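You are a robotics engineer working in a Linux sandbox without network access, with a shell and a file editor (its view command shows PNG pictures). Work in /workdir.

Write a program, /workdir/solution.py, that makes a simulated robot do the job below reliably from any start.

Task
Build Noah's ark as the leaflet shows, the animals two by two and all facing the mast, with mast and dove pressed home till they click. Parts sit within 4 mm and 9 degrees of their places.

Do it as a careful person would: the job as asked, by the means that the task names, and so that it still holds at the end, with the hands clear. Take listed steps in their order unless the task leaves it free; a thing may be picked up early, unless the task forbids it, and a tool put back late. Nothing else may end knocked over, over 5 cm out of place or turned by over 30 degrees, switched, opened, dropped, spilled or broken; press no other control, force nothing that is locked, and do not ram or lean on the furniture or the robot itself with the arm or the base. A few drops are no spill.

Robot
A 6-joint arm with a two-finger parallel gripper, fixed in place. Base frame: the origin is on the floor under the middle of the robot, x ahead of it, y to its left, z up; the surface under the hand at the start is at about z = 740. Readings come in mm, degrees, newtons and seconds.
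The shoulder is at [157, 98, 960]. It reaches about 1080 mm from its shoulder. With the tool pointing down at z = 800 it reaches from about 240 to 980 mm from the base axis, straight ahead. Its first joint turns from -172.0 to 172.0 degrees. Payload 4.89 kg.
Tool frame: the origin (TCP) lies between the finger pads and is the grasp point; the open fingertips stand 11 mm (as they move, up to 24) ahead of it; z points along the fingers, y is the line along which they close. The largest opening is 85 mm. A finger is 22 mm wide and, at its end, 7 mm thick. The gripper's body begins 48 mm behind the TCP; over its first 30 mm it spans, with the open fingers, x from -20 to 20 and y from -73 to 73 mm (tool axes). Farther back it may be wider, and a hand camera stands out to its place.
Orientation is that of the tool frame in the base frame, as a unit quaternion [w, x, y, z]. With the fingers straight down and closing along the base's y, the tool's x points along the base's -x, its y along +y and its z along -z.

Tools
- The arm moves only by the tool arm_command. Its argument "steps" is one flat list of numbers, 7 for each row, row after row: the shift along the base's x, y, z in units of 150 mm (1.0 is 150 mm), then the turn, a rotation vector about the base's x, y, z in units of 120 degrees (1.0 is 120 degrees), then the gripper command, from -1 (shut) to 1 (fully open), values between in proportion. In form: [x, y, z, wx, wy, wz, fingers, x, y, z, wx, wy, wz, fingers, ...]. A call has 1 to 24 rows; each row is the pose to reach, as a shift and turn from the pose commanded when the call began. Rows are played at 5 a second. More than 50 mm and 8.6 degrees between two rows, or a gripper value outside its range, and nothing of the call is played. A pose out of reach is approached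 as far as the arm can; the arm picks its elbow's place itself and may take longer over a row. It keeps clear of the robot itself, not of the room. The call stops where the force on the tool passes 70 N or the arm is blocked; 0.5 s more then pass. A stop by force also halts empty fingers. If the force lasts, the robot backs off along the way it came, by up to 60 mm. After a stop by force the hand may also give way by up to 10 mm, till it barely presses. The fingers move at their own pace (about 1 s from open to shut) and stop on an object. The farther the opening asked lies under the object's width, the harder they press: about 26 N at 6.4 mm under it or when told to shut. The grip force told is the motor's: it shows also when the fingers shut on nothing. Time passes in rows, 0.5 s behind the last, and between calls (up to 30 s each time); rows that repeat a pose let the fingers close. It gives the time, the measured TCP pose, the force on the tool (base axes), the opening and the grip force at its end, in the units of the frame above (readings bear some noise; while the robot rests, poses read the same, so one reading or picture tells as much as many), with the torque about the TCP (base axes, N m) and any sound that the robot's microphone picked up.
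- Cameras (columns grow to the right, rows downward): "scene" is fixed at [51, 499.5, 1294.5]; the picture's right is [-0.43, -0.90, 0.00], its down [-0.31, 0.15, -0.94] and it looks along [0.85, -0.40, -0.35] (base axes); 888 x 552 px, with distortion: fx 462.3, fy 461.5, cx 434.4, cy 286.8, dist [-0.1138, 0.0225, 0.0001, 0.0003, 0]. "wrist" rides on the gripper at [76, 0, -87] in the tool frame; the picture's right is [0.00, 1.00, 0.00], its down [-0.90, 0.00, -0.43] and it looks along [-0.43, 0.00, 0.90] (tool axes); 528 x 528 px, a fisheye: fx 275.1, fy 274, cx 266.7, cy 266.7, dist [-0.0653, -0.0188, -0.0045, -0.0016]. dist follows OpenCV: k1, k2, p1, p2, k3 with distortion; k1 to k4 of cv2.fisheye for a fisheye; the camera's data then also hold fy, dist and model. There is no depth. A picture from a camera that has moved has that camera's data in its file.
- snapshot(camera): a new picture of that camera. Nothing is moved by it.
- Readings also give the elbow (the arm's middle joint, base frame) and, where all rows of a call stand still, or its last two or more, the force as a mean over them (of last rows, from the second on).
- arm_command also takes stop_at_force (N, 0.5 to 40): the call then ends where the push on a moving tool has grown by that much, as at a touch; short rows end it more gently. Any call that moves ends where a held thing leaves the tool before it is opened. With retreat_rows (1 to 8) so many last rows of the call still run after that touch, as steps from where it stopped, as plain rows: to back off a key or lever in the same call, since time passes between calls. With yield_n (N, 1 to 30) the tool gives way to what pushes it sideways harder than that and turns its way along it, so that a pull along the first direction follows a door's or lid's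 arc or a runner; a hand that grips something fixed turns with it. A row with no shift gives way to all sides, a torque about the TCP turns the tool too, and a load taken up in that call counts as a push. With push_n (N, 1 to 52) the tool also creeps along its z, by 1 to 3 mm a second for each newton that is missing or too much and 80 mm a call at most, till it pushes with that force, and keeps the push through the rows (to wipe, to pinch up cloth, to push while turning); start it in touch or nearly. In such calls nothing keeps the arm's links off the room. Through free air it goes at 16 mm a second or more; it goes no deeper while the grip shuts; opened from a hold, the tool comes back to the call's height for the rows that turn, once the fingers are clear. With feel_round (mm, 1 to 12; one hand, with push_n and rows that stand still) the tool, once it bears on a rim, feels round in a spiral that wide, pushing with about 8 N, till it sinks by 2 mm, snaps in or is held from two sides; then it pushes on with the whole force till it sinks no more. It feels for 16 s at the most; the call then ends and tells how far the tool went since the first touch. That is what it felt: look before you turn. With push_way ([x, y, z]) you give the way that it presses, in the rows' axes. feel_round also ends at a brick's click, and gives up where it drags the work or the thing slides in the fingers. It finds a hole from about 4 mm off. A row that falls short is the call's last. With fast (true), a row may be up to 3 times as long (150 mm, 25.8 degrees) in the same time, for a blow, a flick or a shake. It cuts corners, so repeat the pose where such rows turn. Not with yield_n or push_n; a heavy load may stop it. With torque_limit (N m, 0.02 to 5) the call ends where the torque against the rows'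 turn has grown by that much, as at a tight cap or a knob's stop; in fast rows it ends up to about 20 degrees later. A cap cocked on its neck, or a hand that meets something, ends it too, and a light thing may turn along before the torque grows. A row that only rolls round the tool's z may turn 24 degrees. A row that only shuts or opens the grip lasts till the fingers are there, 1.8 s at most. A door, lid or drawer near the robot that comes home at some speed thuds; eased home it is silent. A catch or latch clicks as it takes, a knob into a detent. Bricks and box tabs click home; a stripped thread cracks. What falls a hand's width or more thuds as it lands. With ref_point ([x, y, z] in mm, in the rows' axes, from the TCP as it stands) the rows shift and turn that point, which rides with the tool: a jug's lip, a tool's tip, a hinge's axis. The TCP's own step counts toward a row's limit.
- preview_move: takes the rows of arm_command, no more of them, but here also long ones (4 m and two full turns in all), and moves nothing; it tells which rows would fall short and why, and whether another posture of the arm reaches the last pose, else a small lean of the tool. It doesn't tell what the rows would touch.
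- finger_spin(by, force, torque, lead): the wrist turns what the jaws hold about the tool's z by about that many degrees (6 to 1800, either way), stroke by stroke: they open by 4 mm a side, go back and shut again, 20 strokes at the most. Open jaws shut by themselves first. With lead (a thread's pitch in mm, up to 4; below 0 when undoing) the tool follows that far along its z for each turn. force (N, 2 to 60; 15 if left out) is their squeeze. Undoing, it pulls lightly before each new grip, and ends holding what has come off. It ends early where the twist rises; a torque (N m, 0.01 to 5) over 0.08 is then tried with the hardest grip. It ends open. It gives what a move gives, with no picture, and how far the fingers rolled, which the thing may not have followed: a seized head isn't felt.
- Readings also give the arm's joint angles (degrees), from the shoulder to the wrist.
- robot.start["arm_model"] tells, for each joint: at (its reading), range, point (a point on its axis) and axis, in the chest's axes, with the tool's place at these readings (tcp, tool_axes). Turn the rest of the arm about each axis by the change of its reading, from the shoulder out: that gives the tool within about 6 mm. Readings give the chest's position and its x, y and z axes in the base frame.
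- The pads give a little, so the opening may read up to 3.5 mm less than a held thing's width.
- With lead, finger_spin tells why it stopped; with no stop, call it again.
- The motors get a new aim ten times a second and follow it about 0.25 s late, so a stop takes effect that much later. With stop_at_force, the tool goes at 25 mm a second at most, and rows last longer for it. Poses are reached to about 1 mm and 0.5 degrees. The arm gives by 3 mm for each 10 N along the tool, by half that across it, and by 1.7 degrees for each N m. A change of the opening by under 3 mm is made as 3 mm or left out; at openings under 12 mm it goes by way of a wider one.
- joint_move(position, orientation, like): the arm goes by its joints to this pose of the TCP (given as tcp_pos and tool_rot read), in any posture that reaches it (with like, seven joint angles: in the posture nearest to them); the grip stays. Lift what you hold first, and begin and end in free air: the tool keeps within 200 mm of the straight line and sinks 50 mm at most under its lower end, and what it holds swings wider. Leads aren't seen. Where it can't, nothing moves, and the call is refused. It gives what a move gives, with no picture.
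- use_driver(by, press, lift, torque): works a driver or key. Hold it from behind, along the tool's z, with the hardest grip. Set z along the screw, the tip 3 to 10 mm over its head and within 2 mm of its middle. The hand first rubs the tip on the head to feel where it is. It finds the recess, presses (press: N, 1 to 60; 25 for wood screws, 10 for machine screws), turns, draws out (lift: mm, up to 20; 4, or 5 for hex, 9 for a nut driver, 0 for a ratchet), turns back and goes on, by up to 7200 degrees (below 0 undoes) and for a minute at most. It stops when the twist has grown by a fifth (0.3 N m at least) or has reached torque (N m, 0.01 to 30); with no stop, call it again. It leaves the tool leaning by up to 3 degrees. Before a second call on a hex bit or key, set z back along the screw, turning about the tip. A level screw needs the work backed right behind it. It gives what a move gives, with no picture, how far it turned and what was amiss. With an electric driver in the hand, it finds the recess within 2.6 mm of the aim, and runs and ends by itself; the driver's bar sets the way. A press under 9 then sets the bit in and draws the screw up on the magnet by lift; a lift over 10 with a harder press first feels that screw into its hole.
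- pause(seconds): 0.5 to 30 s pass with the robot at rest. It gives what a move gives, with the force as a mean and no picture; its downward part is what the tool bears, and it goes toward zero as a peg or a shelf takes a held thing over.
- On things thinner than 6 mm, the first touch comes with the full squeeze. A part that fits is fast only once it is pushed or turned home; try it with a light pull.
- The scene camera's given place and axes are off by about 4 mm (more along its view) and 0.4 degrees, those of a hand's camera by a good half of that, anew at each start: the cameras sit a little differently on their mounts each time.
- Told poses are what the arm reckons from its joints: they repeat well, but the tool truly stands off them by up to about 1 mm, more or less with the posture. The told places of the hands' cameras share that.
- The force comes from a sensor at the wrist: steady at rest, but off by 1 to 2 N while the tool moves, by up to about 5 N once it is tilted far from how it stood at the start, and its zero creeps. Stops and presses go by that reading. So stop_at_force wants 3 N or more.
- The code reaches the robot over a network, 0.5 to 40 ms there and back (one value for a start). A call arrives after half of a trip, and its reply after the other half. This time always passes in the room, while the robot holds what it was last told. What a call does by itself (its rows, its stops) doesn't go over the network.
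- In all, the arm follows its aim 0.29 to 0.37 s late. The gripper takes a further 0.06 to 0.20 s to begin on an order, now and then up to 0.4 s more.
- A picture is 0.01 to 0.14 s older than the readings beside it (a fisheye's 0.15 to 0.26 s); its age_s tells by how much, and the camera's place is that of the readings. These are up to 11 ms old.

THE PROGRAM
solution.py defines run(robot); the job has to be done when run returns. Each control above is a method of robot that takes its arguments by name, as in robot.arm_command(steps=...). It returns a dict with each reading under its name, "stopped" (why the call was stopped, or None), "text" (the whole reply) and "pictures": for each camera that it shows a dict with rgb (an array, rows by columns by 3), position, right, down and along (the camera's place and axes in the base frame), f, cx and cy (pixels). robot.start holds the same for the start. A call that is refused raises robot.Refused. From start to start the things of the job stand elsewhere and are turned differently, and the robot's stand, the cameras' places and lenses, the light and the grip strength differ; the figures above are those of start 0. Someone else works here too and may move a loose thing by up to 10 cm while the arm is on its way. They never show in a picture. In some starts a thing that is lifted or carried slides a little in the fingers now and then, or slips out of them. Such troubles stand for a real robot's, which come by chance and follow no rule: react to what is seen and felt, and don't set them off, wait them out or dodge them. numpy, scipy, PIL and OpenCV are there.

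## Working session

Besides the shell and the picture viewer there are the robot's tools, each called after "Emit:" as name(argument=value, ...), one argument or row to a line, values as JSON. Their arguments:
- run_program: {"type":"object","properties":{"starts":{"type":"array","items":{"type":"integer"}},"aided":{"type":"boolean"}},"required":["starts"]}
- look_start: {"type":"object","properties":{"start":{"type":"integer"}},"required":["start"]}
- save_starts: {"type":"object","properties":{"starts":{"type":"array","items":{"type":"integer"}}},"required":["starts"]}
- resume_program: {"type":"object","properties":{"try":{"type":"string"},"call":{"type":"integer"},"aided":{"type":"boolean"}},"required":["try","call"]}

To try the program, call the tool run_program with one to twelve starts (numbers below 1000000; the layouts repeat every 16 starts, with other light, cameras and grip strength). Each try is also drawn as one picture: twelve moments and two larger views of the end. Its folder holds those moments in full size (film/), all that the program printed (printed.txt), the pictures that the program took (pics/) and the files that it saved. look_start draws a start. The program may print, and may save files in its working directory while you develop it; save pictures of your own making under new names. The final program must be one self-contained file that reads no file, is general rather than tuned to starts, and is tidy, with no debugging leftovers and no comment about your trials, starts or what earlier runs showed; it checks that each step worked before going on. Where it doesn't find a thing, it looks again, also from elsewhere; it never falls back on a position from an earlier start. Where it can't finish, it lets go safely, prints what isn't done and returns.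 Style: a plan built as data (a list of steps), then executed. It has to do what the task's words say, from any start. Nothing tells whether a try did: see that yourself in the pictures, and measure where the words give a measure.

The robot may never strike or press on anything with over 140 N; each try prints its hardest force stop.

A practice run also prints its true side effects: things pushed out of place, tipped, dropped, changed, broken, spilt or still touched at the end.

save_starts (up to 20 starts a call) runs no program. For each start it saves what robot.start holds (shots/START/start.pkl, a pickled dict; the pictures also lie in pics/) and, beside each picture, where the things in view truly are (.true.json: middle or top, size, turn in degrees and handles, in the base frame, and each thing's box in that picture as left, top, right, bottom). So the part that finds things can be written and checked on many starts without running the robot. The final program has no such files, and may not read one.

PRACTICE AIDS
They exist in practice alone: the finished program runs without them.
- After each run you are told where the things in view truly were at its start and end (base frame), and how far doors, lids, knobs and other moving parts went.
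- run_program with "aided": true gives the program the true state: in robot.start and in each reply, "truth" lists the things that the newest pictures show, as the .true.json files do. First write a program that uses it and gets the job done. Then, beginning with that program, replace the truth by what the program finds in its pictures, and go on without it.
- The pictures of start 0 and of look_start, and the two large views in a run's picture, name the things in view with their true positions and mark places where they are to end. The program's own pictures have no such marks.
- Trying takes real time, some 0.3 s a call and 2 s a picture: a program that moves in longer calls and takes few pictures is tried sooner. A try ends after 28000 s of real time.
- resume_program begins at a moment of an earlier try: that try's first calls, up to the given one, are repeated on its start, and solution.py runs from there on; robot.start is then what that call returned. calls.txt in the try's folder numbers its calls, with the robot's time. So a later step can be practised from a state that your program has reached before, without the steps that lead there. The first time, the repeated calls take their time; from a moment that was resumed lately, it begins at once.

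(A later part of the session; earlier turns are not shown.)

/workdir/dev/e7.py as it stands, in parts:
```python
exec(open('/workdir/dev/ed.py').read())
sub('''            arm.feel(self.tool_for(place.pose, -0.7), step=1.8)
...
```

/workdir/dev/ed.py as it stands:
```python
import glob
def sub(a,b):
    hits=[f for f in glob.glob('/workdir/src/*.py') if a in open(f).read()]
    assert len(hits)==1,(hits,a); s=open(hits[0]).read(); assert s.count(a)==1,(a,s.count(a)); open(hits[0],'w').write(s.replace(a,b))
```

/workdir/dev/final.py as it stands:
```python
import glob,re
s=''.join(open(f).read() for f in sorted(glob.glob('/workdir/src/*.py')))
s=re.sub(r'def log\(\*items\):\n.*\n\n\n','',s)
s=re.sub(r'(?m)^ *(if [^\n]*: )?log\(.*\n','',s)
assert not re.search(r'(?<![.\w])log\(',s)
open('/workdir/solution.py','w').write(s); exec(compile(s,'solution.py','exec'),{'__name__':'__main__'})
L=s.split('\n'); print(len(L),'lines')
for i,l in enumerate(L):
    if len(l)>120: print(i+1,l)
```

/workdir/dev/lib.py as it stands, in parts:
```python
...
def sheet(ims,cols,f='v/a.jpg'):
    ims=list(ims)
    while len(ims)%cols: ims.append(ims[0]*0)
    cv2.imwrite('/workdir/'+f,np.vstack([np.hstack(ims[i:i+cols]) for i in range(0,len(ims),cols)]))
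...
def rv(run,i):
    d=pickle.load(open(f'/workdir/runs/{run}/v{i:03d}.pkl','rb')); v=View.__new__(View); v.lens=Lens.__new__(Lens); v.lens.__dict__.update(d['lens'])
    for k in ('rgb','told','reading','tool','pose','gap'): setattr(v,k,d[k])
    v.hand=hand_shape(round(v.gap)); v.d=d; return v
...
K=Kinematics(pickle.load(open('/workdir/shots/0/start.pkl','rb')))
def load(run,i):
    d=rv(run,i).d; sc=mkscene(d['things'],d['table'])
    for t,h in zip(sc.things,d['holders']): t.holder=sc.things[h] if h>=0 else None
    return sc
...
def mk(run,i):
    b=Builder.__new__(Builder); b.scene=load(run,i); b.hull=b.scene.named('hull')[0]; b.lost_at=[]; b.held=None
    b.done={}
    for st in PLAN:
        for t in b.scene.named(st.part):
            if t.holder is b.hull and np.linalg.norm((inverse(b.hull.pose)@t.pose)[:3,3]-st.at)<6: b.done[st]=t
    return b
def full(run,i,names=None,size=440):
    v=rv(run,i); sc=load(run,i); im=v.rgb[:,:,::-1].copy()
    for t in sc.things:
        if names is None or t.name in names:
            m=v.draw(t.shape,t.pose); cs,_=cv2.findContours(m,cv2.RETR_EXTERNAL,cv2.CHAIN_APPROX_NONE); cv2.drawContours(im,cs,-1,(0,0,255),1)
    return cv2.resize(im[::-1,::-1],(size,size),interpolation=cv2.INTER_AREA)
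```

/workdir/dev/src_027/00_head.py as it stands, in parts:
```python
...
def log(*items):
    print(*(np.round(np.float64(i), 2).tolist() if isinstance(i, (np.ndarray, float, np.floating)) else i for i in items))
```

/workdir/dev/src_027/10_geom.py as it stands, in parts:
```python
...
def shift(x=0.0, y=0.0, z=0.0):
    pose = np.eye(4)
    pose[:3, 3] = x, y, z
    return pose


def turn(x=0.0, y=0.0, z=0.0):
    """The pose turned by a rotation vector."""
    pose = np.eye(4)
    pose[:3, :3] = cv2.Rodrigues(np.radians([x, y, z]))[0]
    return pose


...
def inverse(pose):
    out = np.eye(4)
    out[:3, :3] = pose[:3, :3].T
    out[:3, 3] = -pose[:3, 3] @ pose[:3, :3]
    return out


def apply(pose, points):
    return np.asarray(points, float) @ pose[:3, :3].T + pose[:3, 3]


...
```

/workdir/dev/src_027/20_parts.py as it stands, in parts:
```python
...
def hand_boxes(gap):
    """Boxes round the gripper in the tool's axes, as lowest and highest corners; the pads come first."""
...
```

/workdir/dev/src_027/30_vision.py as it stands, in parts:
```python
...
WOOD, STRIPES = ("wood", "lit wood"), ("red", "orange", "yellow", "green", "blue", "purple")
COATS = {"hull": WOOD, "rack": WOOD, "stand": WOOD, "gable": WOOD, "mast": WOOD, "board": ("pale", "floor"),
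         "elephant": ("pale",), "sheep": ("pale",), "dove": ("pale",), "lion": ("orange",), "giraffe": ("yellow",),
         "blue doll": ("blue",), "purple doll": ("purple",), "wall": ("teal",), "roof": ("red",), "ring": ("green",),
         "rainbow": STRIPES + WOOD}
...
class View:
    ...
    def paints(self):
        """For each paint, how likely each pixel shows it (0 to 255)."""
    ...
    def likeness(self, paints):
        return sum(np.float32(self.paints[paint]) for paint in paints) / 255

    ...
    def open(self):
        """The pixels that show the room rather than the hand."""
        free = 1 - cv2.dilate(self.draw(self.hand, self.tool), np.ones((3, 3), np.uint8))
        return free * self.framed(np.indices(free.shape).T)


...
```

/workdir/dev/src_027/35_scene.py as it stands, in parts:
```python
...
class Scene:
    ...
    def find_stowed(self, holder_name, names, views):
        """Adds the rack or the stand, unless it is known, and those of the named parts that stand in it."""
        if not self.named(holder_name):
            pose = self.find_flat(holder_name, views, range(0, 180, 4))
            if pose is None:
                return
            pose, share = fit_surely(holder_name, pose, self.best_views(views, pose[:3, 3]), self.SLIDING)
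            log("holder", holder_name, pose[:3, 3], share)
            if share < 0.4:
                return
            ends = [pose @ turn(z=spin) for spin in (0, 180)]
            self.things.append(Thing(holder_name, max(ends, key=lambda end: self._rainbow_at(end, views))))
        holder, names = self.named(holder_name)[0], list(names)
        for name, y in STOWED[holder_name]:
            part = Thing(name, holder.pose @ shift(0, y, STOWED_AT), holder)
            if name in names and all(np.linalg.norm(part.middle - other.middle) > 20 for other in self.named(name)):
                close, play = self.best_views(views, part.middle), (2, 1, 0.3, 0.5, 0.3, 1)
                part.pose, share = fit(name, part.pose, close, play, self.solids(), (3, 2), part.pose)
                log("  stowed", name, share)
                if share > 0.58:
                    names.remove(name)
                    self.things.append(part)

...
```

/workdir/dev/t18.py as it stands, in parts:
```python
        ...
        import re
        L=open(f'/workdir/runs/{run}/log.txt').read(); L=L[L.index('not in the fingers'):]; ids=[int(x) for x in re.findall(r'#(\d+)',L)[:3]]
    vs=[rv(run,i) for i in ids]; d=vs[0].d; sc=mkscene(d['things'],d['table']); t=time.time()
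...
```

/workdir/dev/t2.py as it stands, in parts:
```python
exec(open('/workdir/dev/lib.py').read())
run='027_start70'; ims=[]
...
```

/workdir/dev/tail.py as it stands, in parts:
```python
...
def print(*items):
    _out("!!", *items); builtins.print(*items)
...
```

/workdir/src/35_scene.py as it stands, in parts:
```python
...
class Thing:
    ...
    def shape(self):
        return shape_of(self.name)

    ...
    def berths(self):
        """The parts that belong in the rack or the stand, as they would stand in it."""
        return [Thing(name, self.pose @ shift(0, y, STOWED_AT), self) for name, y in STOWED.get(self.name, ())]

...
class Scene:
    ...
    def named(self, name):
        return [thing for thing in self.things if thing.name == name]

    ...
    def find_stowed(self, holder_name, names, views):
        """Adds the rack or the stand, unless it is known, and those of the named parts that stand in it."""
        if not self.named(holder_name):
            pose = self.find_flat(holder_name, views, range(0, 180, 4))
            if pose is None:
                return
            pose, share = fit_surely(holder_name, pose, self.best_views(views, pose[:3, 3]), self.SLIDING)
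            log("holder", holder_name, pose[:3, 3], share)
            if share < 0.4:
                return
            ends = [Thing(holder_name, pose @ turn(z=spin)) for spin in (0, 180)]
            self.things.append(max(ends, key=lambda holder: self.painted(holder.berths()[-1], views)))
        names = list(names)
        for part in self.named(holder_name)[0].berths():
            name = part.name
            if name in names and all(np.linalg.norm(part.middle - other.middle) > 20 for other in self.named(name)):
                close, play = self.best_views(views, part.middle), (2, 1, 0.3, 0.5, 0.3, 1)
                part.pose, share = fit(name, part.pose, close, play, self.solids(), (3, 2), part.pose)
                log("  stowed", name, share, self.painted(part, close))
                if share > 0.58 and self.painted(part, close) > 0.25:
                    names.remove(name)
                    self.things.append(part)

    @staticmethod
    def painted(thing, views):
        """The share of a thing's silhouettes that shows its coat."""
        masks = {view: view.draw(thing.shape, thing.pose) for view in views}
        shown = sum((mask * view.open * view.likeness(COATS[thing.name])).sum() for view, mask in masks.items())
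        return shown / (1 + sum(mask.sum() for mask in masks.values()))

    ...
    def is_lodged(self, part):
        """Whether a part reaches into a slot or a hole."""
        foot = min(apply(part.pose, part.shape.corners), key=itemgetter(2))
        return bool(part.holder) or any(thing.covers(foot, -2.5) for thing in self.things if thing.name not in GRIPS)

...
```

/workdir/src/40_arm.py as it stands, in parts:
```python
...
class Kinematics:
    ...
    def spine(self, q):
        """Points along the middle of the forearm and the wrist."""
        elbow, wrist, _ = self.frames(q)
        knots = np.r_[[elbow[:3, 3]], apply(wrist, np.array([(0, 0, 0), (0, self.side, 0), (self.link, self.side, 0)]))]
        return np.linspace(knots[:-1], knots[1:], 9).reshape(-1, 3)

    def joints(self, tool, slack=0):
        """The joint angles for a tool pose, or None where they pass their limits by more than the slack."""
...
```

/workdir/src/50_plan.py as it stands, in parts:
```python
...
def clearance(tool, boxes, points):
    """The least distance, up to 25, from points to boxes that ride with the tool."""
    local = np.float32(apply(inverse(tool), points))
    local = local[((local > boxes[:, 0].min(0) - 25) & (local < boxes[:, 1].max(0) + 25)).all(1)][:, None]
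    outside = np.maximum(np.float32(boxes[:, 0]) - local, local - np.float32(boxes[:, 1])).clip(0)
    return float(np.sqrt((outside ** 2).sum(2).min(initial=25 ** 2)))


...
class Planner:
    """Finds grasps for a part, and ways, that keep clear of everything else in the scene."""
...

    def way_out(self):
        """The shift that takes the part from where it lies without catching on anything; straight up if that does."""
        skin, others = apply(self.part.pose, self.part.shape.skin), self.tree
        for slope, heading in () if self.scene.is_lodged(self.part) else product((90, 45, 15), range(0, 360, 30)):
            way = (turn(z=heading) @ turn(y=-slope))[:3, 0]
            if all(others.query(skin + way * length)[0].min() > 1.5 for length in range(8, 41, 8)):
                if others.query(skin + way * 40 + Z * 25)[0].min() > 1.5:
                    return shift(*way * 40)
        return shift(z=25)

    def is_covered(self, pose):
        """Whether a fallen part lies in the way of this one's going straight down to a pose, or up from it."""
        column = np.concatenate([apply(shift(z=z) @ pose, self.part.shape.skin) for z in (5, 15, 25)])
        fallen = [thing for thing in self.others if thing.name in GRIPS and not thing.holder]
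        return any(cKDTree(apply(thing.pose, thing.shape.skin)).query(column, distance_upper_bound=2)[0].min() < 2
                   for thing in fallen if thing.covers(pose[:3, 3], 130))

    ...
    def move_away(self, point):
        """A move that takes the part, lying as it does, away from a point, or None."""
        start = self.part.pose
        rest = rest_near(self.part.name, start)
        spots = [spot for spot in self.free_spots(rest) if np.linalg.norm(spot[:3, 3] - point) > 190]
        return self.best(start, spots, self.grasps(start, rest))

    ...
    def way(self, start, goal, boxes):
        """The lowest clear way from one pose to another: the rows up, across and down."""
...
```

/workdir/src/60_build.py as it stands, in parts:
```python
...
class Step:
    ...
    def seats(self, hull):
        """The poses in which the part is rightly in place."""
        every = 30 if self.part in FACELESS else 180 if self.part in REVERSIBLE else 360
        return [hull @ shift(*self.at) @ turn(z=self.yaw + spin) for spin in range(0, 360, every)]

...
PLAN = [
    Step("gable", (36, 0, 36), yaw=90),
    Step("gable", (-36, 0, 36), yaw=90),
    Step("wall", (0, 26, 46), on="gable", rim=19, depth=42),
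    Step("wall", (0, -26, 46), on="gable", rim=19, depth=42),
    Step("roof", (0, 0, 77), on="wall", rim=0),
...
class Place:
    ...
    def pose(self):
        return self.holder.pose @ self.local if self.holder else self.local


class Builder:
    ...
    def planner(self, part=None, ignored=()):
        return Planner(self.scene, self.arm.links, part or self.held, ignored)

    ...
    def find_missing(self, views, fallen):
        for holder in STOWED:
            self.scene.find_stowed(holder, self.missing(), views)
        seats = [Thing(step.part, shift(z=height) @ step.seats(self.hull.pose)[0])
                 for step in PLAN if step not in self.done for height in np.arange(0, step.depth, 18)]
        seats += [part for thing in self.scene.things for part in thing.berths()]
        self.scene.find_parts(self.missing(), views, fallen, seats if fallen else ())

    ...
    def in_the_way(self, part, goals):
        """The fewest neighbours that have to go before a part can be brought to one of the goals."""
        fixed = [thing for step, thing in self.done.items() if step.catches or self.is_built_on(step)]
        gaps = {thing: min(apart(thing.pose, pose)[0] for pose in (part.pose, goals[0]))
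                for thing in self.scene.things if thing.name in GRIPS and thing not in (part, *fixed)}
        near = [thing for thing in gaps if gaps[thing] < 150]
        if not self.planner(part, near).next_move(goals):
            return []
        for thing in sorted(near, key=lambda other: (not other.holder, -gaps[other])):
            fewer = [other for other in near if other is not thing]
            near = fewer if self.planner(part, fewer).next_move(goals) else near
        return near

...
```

```bash
cd /workdir && for s in 78 80; do sed -n '1,32p' runs/029_start$s/log.txt | grep -E "rack|stowed|found (gable|wall|rain)" | cut -c1-110 | tr '\n' '|'; echo; done; echo; tail -32 runs/029_start78/log.txt | grep -E "rain" | cut -c1-140; grep -n -E "rainbow" runs/029_start78/log.txt | cut -c1-140 | head -14; echo; grep -n -E "rainbow|mast|rack" runs/029_start81/log.txt | tail -22 | cut -c1-150
```

```text
flat rack 0.8|holder rack [428.41, 585.24, 740.19] 0.76|  stowed gable 0.25 0.58|  stowed wall 0.87 0.49|  stowed gable 0.79 0.89|  stowed wall 0.81 0.48|  stowed rainbow 0.19 0.58|  stowed mast 0.86 0.8|  found rainbow [483.05, 680.95, 802.02] 150.35 [0.0, 0.0, 1.0] 0.74|#16    refit rack [-0.06, 0.35, 0.0] [-0.0, 0.0, 0.07] 0.74|
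flat rack 0.79|holder rack [703.67, 473.08, 740.11] 0.73|  stowed gable 0.23 0.55|  stowed wall 0.89 0.49|  stowed gable 0.79 0.89|  stowed wall 0.82 0.47|  stowed rainbow 0.21 0.6|  stowed mast 0.94 0.74|  found rainbow [815.09, 497.11, 802.0] 104.45 [0.0, -0.0, 1.0] 0.64|#16    refit rack [-0.24, 0.43, 0.0] [-0.0, 0.0, 0.08] 0.74|

  stowed rainbow 0.2 0.48
!! rainbow: it is not to be found
!! Not in place: gable, wall, wall, roof, rainbow
12:  stowed rainbow 0.19 0.58
22:  found rainbow [483.05, 680.95, 802.02] 150.35 [0.0, 0.0, 1.0] 0.74
356:rainbow t 1321.6 grasp [-0.0, 0.0, 124.47] 8 0.0 [744.14, 383.5, 776.05] [-0.0, 0.0, 1.0] True
357:#129    refit rainbow [3.71, 1.67, 0.0] [0.0, -0.0, -0.32] 0.86
359:DROPPED rainbow 18 36
360:LOST rainbow [640.0, 501.22, 885.93]
361:!! rainbow: it is not in the fingers
364:  stowed rainbow 0.11 0.22
380:  stowed rainbow 0.2 0.48
381:!! rainbow: it is not to be found
407:!! Not in place: gable, wall, wall, roof, rainbow

63:#34    refit rack [0.01, 0.75, -0.0] [-0.0, 0.0, 0.6] 0.78
67:#35 #36 #37    refit rack [-0.91, -0.83, 0.0] [-0.0, -0.0, -0.0] 0.79
69:  stowed rainbow 0.12 0.37
70:  found rainbow [570.09, 552.64, 807.75] -42.07 [-0.0, -0.05, 1.0] 0.83
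72:#38    refit rack [1.42, -0.38, 0.0] [0.0, 0.0, -0.04] 0.8
82:#42    refit rack [-1.02, 1.4, 0.0] [0.0, -0.0, -0.09] 0.77
369:mast t 1499.2 grasp [3.01, 0.0, 83.25] 12 1.5 [909.82, 68.35, 775.97] [0.0, -0.0, 1.0] True
372:DROPPED mast 7 13
373:LOST mast [911.22, 74.37, 840.34]
374:!! mast: it is not in the fingers
375:#149 #150 #151   stowed mast 0.09 0.53
376:  found mast [1092.27, 45.95, 745.93] -71.51 [1.0, 0.0, 0.0] 0.94
387:!! mast: there is no way to grasp it
388:rainbow t 1532.9 grasp [-0.0, 0.0, 124.47] 8 0.0 [806.08, 234.96, 776.05] [-0.0, 0.0, 1.0] True
389:#152    refit rainbow [-0.36, -1.98, -0.11] [0.01, 0.25, -4.74] 0.43
390:LOST rainbow [570.09, 552.64, 807.75]
391:!! rainbow: it is not where it was seen
392:#153 #154 #155    refit rack [-0.36, 0.04, 0.0] [0.0, -0.0, 0.05] 0.89
393:  stowed rainbow 0.13 0.28
394:#156 #157 #158 #159 #160 #161 #162 #163 #164 #165 #166   stowed rainbow 0.13 0.47
395:!! rainbow: it is not to be found
419:!! Not in place: mast, ring, dove, rainbow
```

```bash
cd /workdir && cat > dev/e1.py <<'E'
exec(open('/workdir/dev/ed.py').read())
sub('''self.painted(holder.berths()[-1], views)''','''self.painted(holder.berths()[-1], STRIPES, views)''')
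sub('''log("  stowed", name, share, self.painted(part, close))''','''log("  stowed", name, share)''')
sub('''self.painted(part, close) > 0.25''','''self.painted(part, COATS[name], close) > 0.25''')
sub('''    def painted(thing, views):
        """The share of a thing's silhouettes that shows its coat."""''','''    def painted(thing, paints, views):
        """The share of a thing's silhouettes that shows some paints."""''')
sub('''view.likeness(COATS[thing.name])).sum() for view, mask''','''view.likeness(paints)).sum() for view, mask''')
E
python dev/e1.py; F='pushed|stowed|refit|flat|   placed (sheep|eleph|.* doll|roof)'; grep -n "" runs/029_start82/log.txt | awk -F: '$1>'$(grep -n "^dove t" runs/029_start82/log.txt | head -1 | cut -d: -f1) | grep -v -E "$F" | cut -c1-150 | head -44; echo;  grep -n "" runs/029_start83/log.txt | awk -F: '$1>'$(grep -n "^mast t" runs/029_start83/log.txt | head -1 | cut -d: -f1) | grep -v -E "$F" | cut -c1-150 | head -24
```

```text
355:   grip 12.0 12 [-0.14, 0.5, 0.11] [0.17, -0.24, -0.73]
356:#127    in hand 1.02 0.74 [0.8, 0.22, 2.47] [0.01, -0.43, -0.07] 0.76 False
358:   feel 0 0 True [-0.4, 1.1, 0.3] [0.34, -0.75, 0.63]
359:   heard snap 2
363:   placed dove [0.38, -0.16, -0.0] 0.52
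364:rainbow t 1297.0 grasp [-0.0, 0.0, 124.47] 8 0.0 [707.22, 376.7, 776.07] [0.0, 0.0, 1.0] True
366:   grip 8.0 8 [0.51, 0.83, -0.33] [0.09, -0.12, -0.63]
367:DROPPED rainbow 5 15
368:LOST rainbow [592.04, 497.87, 841.56]
369:!! rainbow: it is not in the fingers
371:  found rainbow [724.07, 419.65, 772.52] -135.14 [0.47, 0.88, 0.05] 0.84
385:rainbow t 1335.6 grasp [5.83, 23.33, 113.5] 21 14.15 [813.69, 4.0, 744.0] [0.0, 1.0, 0.0] False
387:   grip 21.6 21 [0.04, 0.52, -0.75] [0.2, -0.49, -0.32]
388:   heard pop 1
389:#134    in hand -3.35 0.84 [0.22, 0.53, -1.95] [0.19, 0.26, -2.45] 0.86 False
390:rainbow t 1385.4 grasp [45.5, 22.13, 67.4] 21 14.69 [800.0, -10.0, 740.0] [0.0, 0.0, 1.0] False
392:   grip 20.9 21 [-0.71, -0.89, -0.92] [-0.46, 0.44, 0.2]
393:#136    in hand -0.01 0.98 [0.39, -0.04, -0.27] [0.22, 0.14, -0.22] 0.99 False
394:rainbow t 1422.2 grasp [-0.0, 0.0, 124.47] 8 0.0 [707.58, 376.74, 776.07] [0.0, 0.0, 1.0] True
395:#137    outlined rainbow 0.09
396:LOST rainbow [800.0, -10.0, 802.0]
397:!! rainbow: it is not where it was seen
399:LOST stand [887.27, -63.48, 751.03]
402:holder stand [887.68, -63.6, 740.01] 0.6
403:  found rainbow [841.94, -20.64, 759.38] 58.07 [-0.02, 0.97, 0.23] 0.79
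405:rainbow t 1442.2 grasp [-45.5, 9.4, 67.4] 21 11.01 [790.0, 0.0, 740.0] [0.0, 0.0, 1.0] False
407:   grip 22.0 21 [-0.42, 1.3, 0.59] [-0.39, 0.14, 0.1]
408:#142    in hand 1.51 0.93 [0.22, -0.71, 1.81] [0.03, -0.42, 1.02] 0.92 False
409:   heard thud 1
410:rainbow t 1494.3 grasp [-0.0, 0.0, 124.47] 8 0.0 [706.6, 375.34, 776.07] [0.0, 0.0, 1.0] True
411:#143    outlined rainbow 0.08
412:LOST rainbow [790.0, 0.0, 802.0]
413:!! rainbow: it is not where it was seen
416:  found rainbow [741.17, -59.13, 744.07] -170.11 [-0.0, -1.0, 0.0] 0.95
418:rainbow t 1515.2 grasp [-45.5, -22.13, 67.4] 21 14.69 [745.0, -5.0, 740.0] [0.0, 0.0, 1.0] False
420:   grip 20.9 21 [-0.65, 1.73, 0.57] [-0.54, -0.28, -0.55]
421:#148    in hand -0.82 0.97 [0.4, -0.14, -1.14] [0.16, 0.31, -0.32] 0.96 False
422:rainbow t 1551.0 grasp [-0.0, 0.0, 124.47] 8 0.0 [706.38, 375.55, 776.07] [0.0, 0.0, 1.0] True
423:#149    outlined rainbow 0.1
424:LOST rainbow [745.0, -5.0, 802.0]
425:!! rainbow: it is not where it was seen
427:  found rainbow [737.69, -38.09, 744.06] 156.09 [-0.0, -1.0, 0.0] 0.95
429:rainbow t 1577.0 grasp [-45.5, -22.13, 67.4] 21 14.69 [765.0, 10.0, 740.0] [0.0, 0.0, 1.0] False
431:   grip 20.9 21 [-0.37, 1.06, -0.77] [-0.31, 0.17, 0.13]

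215:   grip 12.0 12 [0.08, 0.45, 0.6] [-0.71, -0.16, 0.12]
216:DROPPED mast 30 33
217:LOST mast [788.35, 185.98, 840.28]
218:!! mast: it is not in the fingers
222:   placed giraffe [-0.53, 0.06, 1.41] 0.52
224:   placed giraffe [-0.71, -0.4, 1.44] 0.92
226:   placed lion [0.4, 0.84, 0.34] 2.15
228:   placed lion [0.6, -2.55, 0.32] 9.36
229:!! lion: it is out of place
230:LOST lion [730.59, 202.93, 800.14]
232:  found lion [729.97, 203.14, 800.67] -47.48 [0.03, 0.13, 0.99] 0.79
233:  found mast [745.15, 215.23, 813.67] 1.48 [0.95, -0.0, 0.32] 0.67
238:   placed giraffe [-0.6, 0.05, 1.42] 0.67
240:   placed giraffe [-0.86, -0.44, 1.47] 0.44
242:   placed lion [0.52, 0.94, 0.25] 2.88
243:in the way ['lion']
244:!! mast: there is no way to grasp it
245:   placed lion [-0.05, -3.06, 0.86] 7.8
246:in the way ['mast']
247:!! lion: there is no way to grasp it
248:rainbow t 859.3 grasp [-0.0, 0.0, 124.47] 8 0.0 [699.72, 367.89, 776.01] [0.0, 0.0, 1.0] True
250:   grip 8.1 8 [0.0, 0.22, 0.34] [0.15, -0.47, -0.35]
251:DROPPED rainbow 10 15
252:LOST rainbow [699.68, 367.48, 863.65]
```

```bash
cd /workdir && cat > dev/t1.py <<'E'
exec(open('/workdir/dev/lib.py').read())
import re
def idx(run,key):
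    L=open(f'/workdir/runs/{run}/log.txt').read(); i=L.index(key); return int(re.findall(r'#(\d+)',L[:i])[-1])
a=idx('029_start83','found mast [745'); c=idx('029_start82','found rainbow [724')
print(a,c)
sheet([full('029_start78',131,['x']),full('029_start81',150,['board','mast']),full('029_start82',c-1,['rainbow']),full('029_start82',133,['rainbow']),
 full('029_start83',a-2,['mast']),full('029_start83',a-1,['mast']),full('029_start83',a,['mast']),full('029_start78',130,['x'])],4)
b=mk('029_start82',133); w=b.scene.named('rainbow')[0]; print(Planner(b.scene,K,w).way_out()[:3,3], b.scene.is_lodged(w))
E
timeout 100 python dev/t1.py; awk '$2>1335 && $2<1385' runs/029_start82/calls.txt | cut -c1-100 | tr '\n' '|'
```

```text
92 132
[ 0.  0. 25.] False
697 1335.6 s pause|698 1335.6 s snapshot|699 1355.9 s arm_command|700 1359.8 s arm_command|701 1360.8 s pause|702 1360.8 s snapshot|703 1363.7 s arm_command|704 1364.9 s arm_command|705 1366.4 s arm_command|706 1372.4 s arm_command|707 1374.6 s arm_command|708 1375.6 s pause|709 1375.6 s snapshot|710 1379.5 s arm_command|711 1380.5 s pause|712 1381.5 s arm_command|713 1382.5 s pause|714 1384.2 s arm_command|
```

View /workdir/v/a.jpg

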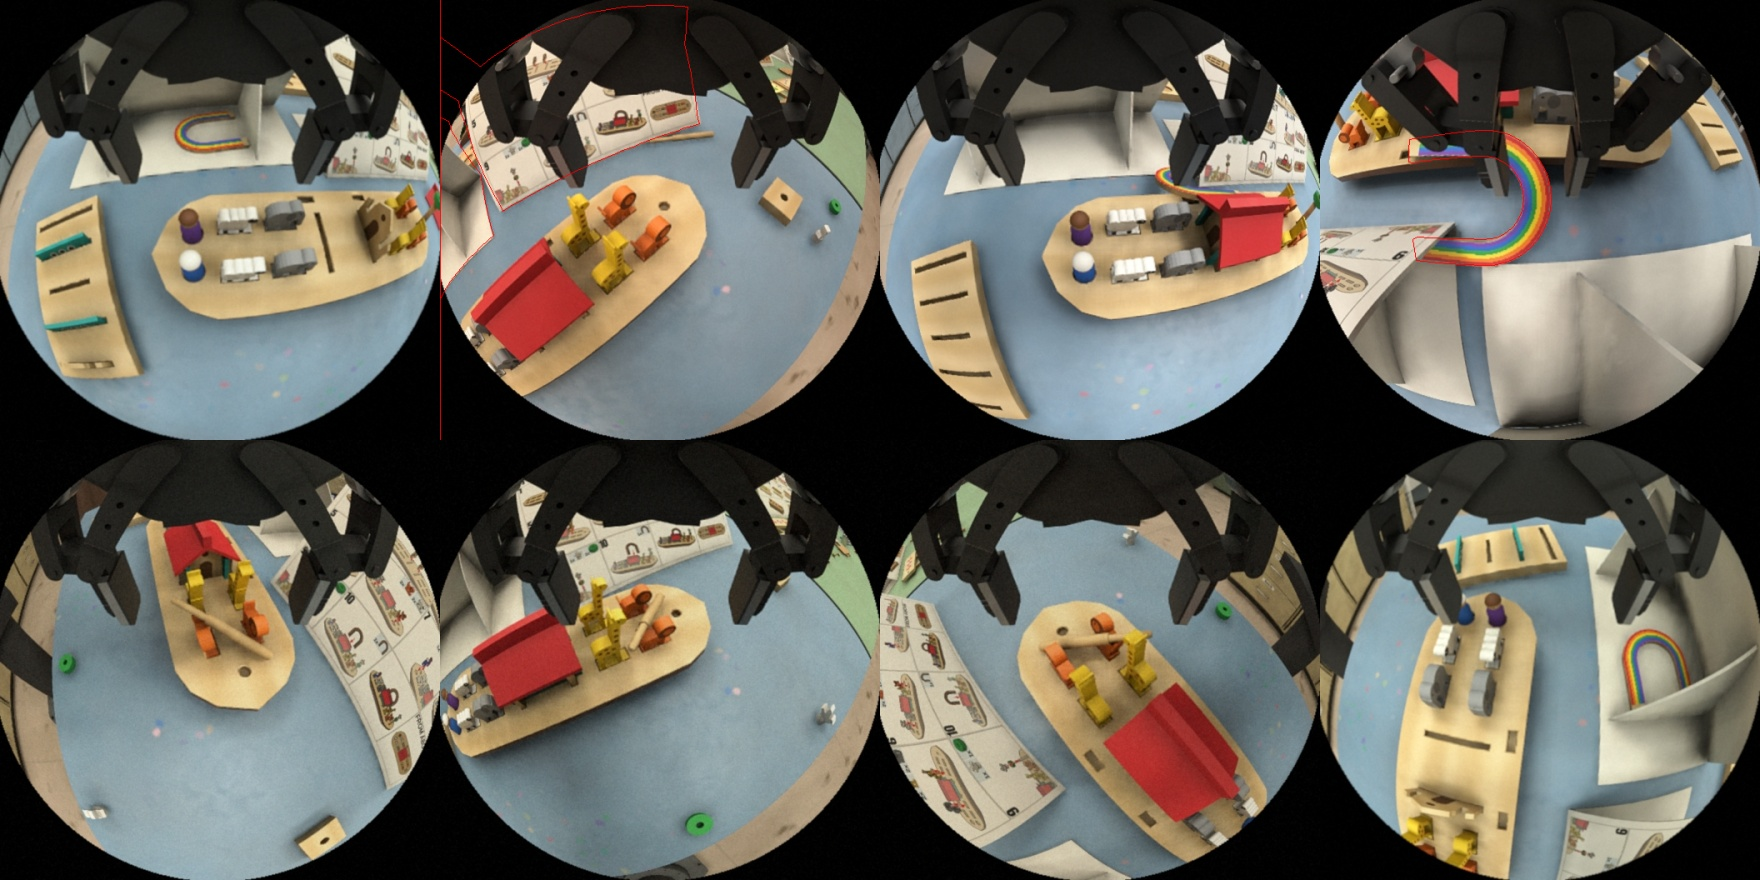

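```bash
cd /workdir && cat > dev/t1.py <<'E'
exec(open('/workdir/dev/lib.py').read())
r='029_start82'
b=mk(r,133); w=b.scene.named('rainbow')[0]; v=rv(r,134); ih=v.d['held'][1]
start=shift(z=25)@w.pose@inverse(ih); goal=v.tool
c=apply(ih,w.shape.corners); c=np.r_[c,c-35*start[2,:3]]; hb=hand_boxes(21.6); boxes=np.r_[hb,[(c.min(0),c.max(0))]]
P=Planner(b.scene,K,w); legs=P.way(start,goal,boxes); print([len(l) for l in legs], K.joints(start,30))
for row in [start]+sum(legs,[]):
    print(row[:3,3].round(),row[:3,2],round(clearance(row,hb,P.points)),round(clearance(row,boxes[-1:],P.points)),round(P.tree.query(K.spine(K.joints(row,30)))[0].min()),end=' | ')
print()
for i in (132,133,134,135): print(i,[(t['name'][-7:],t['centre'],t['tilt']) for t in rv(r,i).d['truth2'] if any(k in t['name'] for k in('hull','ring','lion'))])
E
timeout 100 python dev/t1.py
```

```text
[9, 9, 11] [ 24.41  46.04  75.25 127.74  84.58 161.72]
[694. 460. 823.] [ 0.06  0.13 -0.99] 16 0 144 | [694. 460. 850.] [ 0.06  0.13 -0.99] 16 0 155 | [694. 460. 877.] [ 0.06  0.13 -0.99] 15 0 171 | [694. 460. 903.] [ 0.06  0.13 -0.99] 13 3 188 | [694. 460. 930.] [ 0.06  0.13 -0.99] 15 12 208 | [694. 460. 957.] [ 0.06  0.13 -0.99] 25 22 229 | [694. 460. 983.] [ 0.06  0.13 -0.99] 25 25 251 | [ 694.  460. 1010.] [ 0.06  0.13 -0.99] 25 25 274 | [ 694.  460. 1037.] [ 0.06  0.13 -0.99] 25 25 298 | [ 694.  460. 1063.] [ 0.06  0.13 -0.99] 25 25 322 | [ 696.  415. 1063.] [ 0.06  0.18 -0.98] 25 25 330 | [ 698.  370. 1063.] [ 0.06  0.23 -0.97] 25 25 348 | [ 700.  325. 1063.] [ 0.07  0.28 -0.96] 25 25 371 | [ 702.  280. 1063.] [ 0.08  0.33 -0.94] 25 21 375 | [ 704.  235. 1063.] [ 0.11  0.38 -0.92] 25 25 376 | [ 706.  190. 1063.] [ 0.15  0.42 -0.9 ] 25 25 385 | [ 708.  146. 1063.] [ 0.19  0.46 -0.87] 25 25 401 | [ 710.  101.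 1063.] [ 0.24  0.49 -0.84] 25 25 423 | [ 712.   56. 1063.] [ 0.29  0.51 -0.81] 25 25 449 | [ 712.   56. 1039.] [ 0.29  0.51 -0.81] 25 25 431 | [ 712.   56. 1014.] [ 0.29  0.51 -0.81] 25 25 414 | [712.  56. 989.] [ 0.29  0.51 -0.81] 25 25 398 | [712.  56. 965.] [ 0.29  0.51 -0.81] 25 25 382 | [712.  56. 940.] [ 0.29  0.51 -0.81] 25 25 368 | [712.  56. 915.] [ 0.29  0.51 -0.81] 25 25 355 | [712.  56. 891.] [ 0.29  0.51 -0.81] 25 25 343 | [712.  56. 866.] [ 0.29  0.51 -0.81] 25 25 332 | [712.  56. 842.] [ 0.29  0.51 -0.81] 25 22 323 | [712.  56. 817.] [ 0.29  0.51 -0.81] 25 25 315 | [712.  56. 792.] [ 0.29  0.51 -0.81] 25 25 304 | 
132 [('rk hull', [664.0, 334.0, 763.0], 0), ('en lion', [783.0, 254.0, 800.0], 0), ('en lion', [744.0, 215.0, 800.0], 0)]
133 [('rk hull', [664.0, 334.0, 763.0], 0), ('en lion', [783.0, 254.0, 800.0], 0), ('en lion', [744.0, 215.0, 800.0], 0)]
134 [('rk hull', [663.0, 333.0, 763.0], 0), ('en lion', [781.0, 252.0, 800.0], 0), ('en lion', [742.0, 214.0, 800.0], 0)]
135 [('rk hull', [663.0, 333.0, 763.0], 0), ('en lion', [781.0, 252.0, 800.0], 0), ('en lion', [742.0, 214.0, 800.0], 0)]
```

```bash
cd /workdir && cat > dev/t1.py <<'E'
exec(open('/workdir/dev/lib.py').read())
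r='029_start82'; last=None
for i in range(0,len(glob.glob(f'/workdir/runs/{r}/v*.pkl'))):
    D=pickle.load(open(f'/workdir/runs/{r}/v{i:03d}.pkl','rb'))
    x=[(t['name'][-4:],t['centre']) for t in D['truth2'] if any(k in t['name'] for k in(('hull','ring','lion') if i>127 else ('hull',)))]
    if x and x!=last: print(i,x,end=' | '); last=x
sheet([full(r,i,['x']) for i in (132,135,139,145)],4)
E
timeout 100 python dev/t1.py | sed 's/\.0//g' | cut -c1-2500; grep -n "" runs/029_start82/log.txt | awk -F: '$1>431' | grep -v -E 'pushed|stowed|refit|flat|   placed (sheep|eleph|.* doll|roof)|grip|in hand' | cut -c1-130 | head -24
```

```text
0 [('hull', [654, 338, 763])] | 27 [('hull', [665, 335, 763])] | 121 [('hull', [664, 334, 763])] | 128 [('hull', [664, 334, 763]), ('lion', [783, 254, 800]), ('lion', [744, 215, 800])] | 134 [('hull', [663, 333, 763]), ('lion', [781, 252, 800]), ('lion', [742, 214, 800])] | 142 [('hull', [663, 333, 763]), ('lion', [781, 252, 800]), ('lion', [742, 213, 800])] | 149 [('hull', [663, 333, 763]), ('lion', [781, 251, 800]), ('lion', [742, 213, 800])] | 164 [('hull', [663, 333, 763]), ('lion', [782, 252, 800]), ('lion', [742, 213, 800])] | 165 [('hull', [663, 333, 763]), ('lion', [789, 248, 805]), ('lion', [742, 213, 800])] | 166 [('hull', [663, 333, 763]), ('lion', [797, 234, 802]), ('lion', [741, 213, 800])] | 
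433:rainbow t 1616.9 grasp [-0.0, 0.0, 124.47] 8 0.0 [706.21, 375.17, 776.07] [0.0, 0.0, 1.0] True
434:#155    outlined rainbow 0.25
435:LOST rainbow [765.0, 10.0, 802.0]
436:!! rainbow: it is not where it was seen
438:  found rainbow [769.28, 22.62, 744.08] -12.21 [0.0, -1.0, 0.0] 0.95
440:rainbow t 1638.5 grasp [-45.5, -22.3, 58.0] 21 9.07 [765.0, 92.0, 744.0] [0.0, -1.0, 0.0] False
444:rainbow t 1674.9 grasp [-45.5, -22.13, 67.4] 21 14.69 [740.0, 50.0, 740.0] [0.0, 0.0, 1.0] False
448:rainbow t 1710.9 grasp [-0.0, 0.0, 124.47] 8 0.0 [706.03, 374.93, 776.07] [0.0, 0.0, 1.0] True
453:   feel 0 0 True [-0.3, 0.9, 3.4] [0.07, 0.81, 27.43]
456:   ease [0.26, 1.05, 3.04] [-1.42, 0.61, 26.63] [-0.15, 0.09, 0.16]
457:   sounded 15.93
460:   feel 0 0 True [-0.1, 0.5, -0.9] [0.87, -0.99, 29.8]
463:   ease [0.52, -0.31, 2.82] [6.57, -0.71, 21.97] [-1.56, -1.18, 0.06]
466:   ease [-0.07, 0.12, 0.26] [1.4, -1.83, 9.22] [0.21, 0.94, -0.19]
469:   ease [0.08, -0.17, 2.69] [1.12, -1.54, -1.88] [0.42, 0.85, -0.19]
471:   placed rainbow [-0.06, 0.09, -0.0] 0.57
476:!! giraffe: it is out of place
477:LOST giraffe [745.71, 287.32, 819.66]
479:   placed giraffe [-0.53, -0.29, 1.21] 1.22
485:!! lion: it is out of place
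486:LOST lion [781.42, 251.32, 800.56]
488:   placed lion [-0.92, -1.05, 0.8] 2.28
498:   placed dove [-3.73, -12.69, 0.16] 7.46
499:!! dove: it is out of place
```

View /workdir/v/a.jpg

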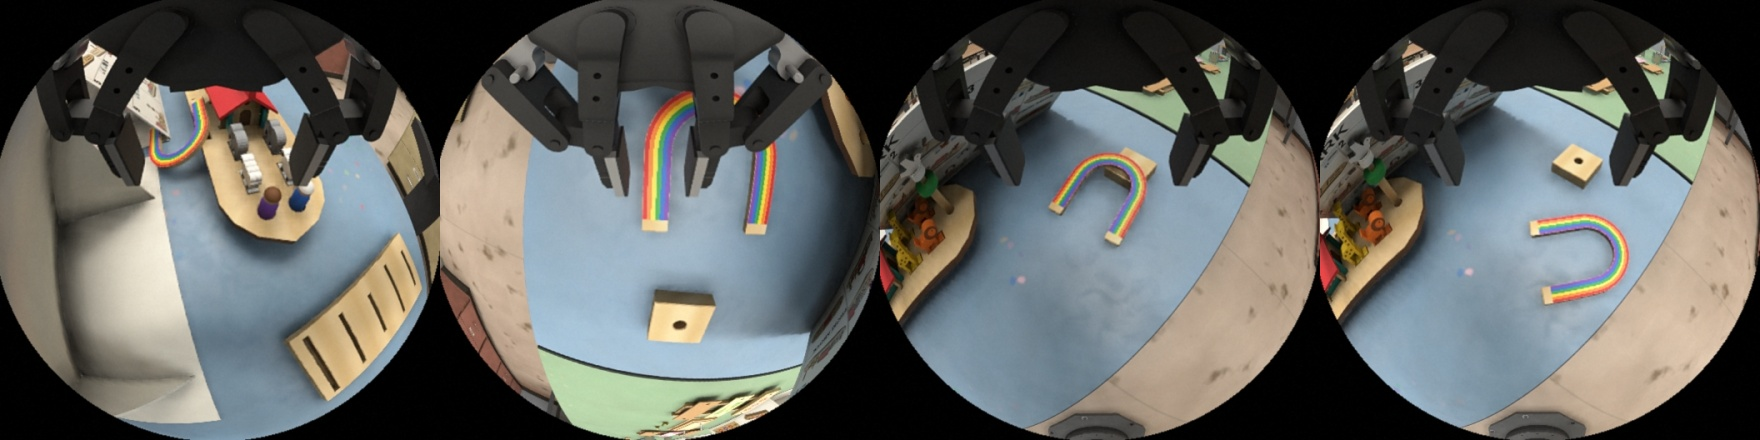

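```bash
cd /workdir && cat > dev/e1.py <<'E'
exec(open('/workdir/dev/ed.py').read())
s=open('/workdir/src/50_plan.py').read(); a=s[s.index('    def way_out'):s.index('    def is_covered')]
sub(a,'''    def way_out(self):
        """The shift that takes the part from where it lies with the least rubbing; straight up if that will do."""
        if self.scene.is_lodged(self.part):
            return shift(z=25)
        skin, lengths = apply(self.part.pose, self.part.shape.skin), np.arange(8, 41, 4)[:, None]

        def rubbing(way):
            path = np.r_[way * lengths, way * 40 + Z * lengths]
            touches = np.isfinite(self.tree.query(skin + path[:, None], distance_upper_bound=1.5)[0]).sum()
            return touches if way is Z else 4 * touches

        slants = [(turn(z=heading) @ turn(y=-slope))[:3, 0] for slope, heading in product((45, 15), range(0, 360, 30))]
        return shift(*40 * min([Z] + slants, key=rubbing))

''')
sub('''        for thing in sorted(near, key=lambda other: (not other.holder, -gaps[other])):
''','''        movable = [thing for thing in near if self.planner(thing).move_away(part.middle)]
        for thing in sorted(near, key=lambda other: (other in movable, not other.holder, -gaps[other])):
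''')
E
python dev/e1.py; cat > dev/t1.py <<'E'
exec(open('/workdir/dev/lib.py').read())
class A: links=K
def wo(b,t):
    t0=time.time(); print(t.name,b.planner(t).way_out()[:3,3],round(time.time()-t0,2))
def M(r,i): b=mk(r,i); b.arm=A; return b
b=M('029_start82',133); wo(b,b.scene.named('rainbow')[0])
r='028_start75'; b=M(r,204); b.find_missing([rv(r,i) for i in (202,203,204)],True); wo(b,b.scene.named('ring')[0])
b=M('028_start76',45); [wo(b,t) for t in b.scene.named('wall')]
b=M('027_start73',32); [wo(b,t) for t in b.scene.named('wall')+b.scene.named('roof')+b.scene.named('lion')]
b=M('029_start83',96); t0=time.time(); print([t.name for t in b.in_the_way(b.scene.named('mast')[0],PLAN[15].seats(b.hull.pose))],time.time()-t0)
E
timeout 500 python dev/t1.py
```

```text
rainbow [ 0.  0. 40.] 1.49
  found ring [785.01, 254.68, 902.45] 66.34 [0.44, 0.0, 0.9] 0.94
ring [ 0.  0. 40.] 0.06
wall [ 0.  0. 40.] 0.27
wall [ 0.  0. 40.] 0.19
wall [ 0.  0. 25.] 0.01
wall [14.14 24.49 28.28] 0.14
roof [ 0.  0. 40.] 0.48
lion [ 0.  0. 40.] 0.12
lion [ 0.  0. 40.] 0.12
['lion'] 5.992747068405151
```

```bash
cd /workdir && python dev/final.py && python -c "import solution" && head -26 solution.py && grep -n -i -E "log\(|pickle|open\(|truth|debug|trial run|TODO" solution.py | head; cp solution.py dev/final_030.py
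```

```text
2102 lines
"""Builds the toy ark of the leaflet.

Every part has a small 3D model. The wrist camera is calibrated on the hull, the parts are found by colour and
outline, and their poses are fitted to the edges in the pictures: on the table, in the fingers and on the deck.
PLAN lists the leaflet's steps; Builder carries them out and checks each one. Units: mm, degrees, newtons.
"""
from collections import Counter
from contextlib import suppress
from dataclasses import dataclass
from functools import cached_property, lru_cache, partial
from itertools import chain, islice, product
from operator import attrgetter, itemgetter

import cv2
import numpy as np
from scipy.spatial import ConvexHull, cKDTree
from scipy.spatial.transform import Rotation

TABLE_Z = 740.0
DECK = 46.0


# ---------------------------------------------------------------- poses and cameras

def shift(x=0.0, y=0.0, z=0.0):
    pose = np.eye(4)
503:        red, green, blue = np.log(self.smooth + 12).transpose(2, 0, 1)
504:        tints = np.dstack([red - green, blue - green, np.log(self.smooth.mean(2) + 12)])
548:    def open(self):
```

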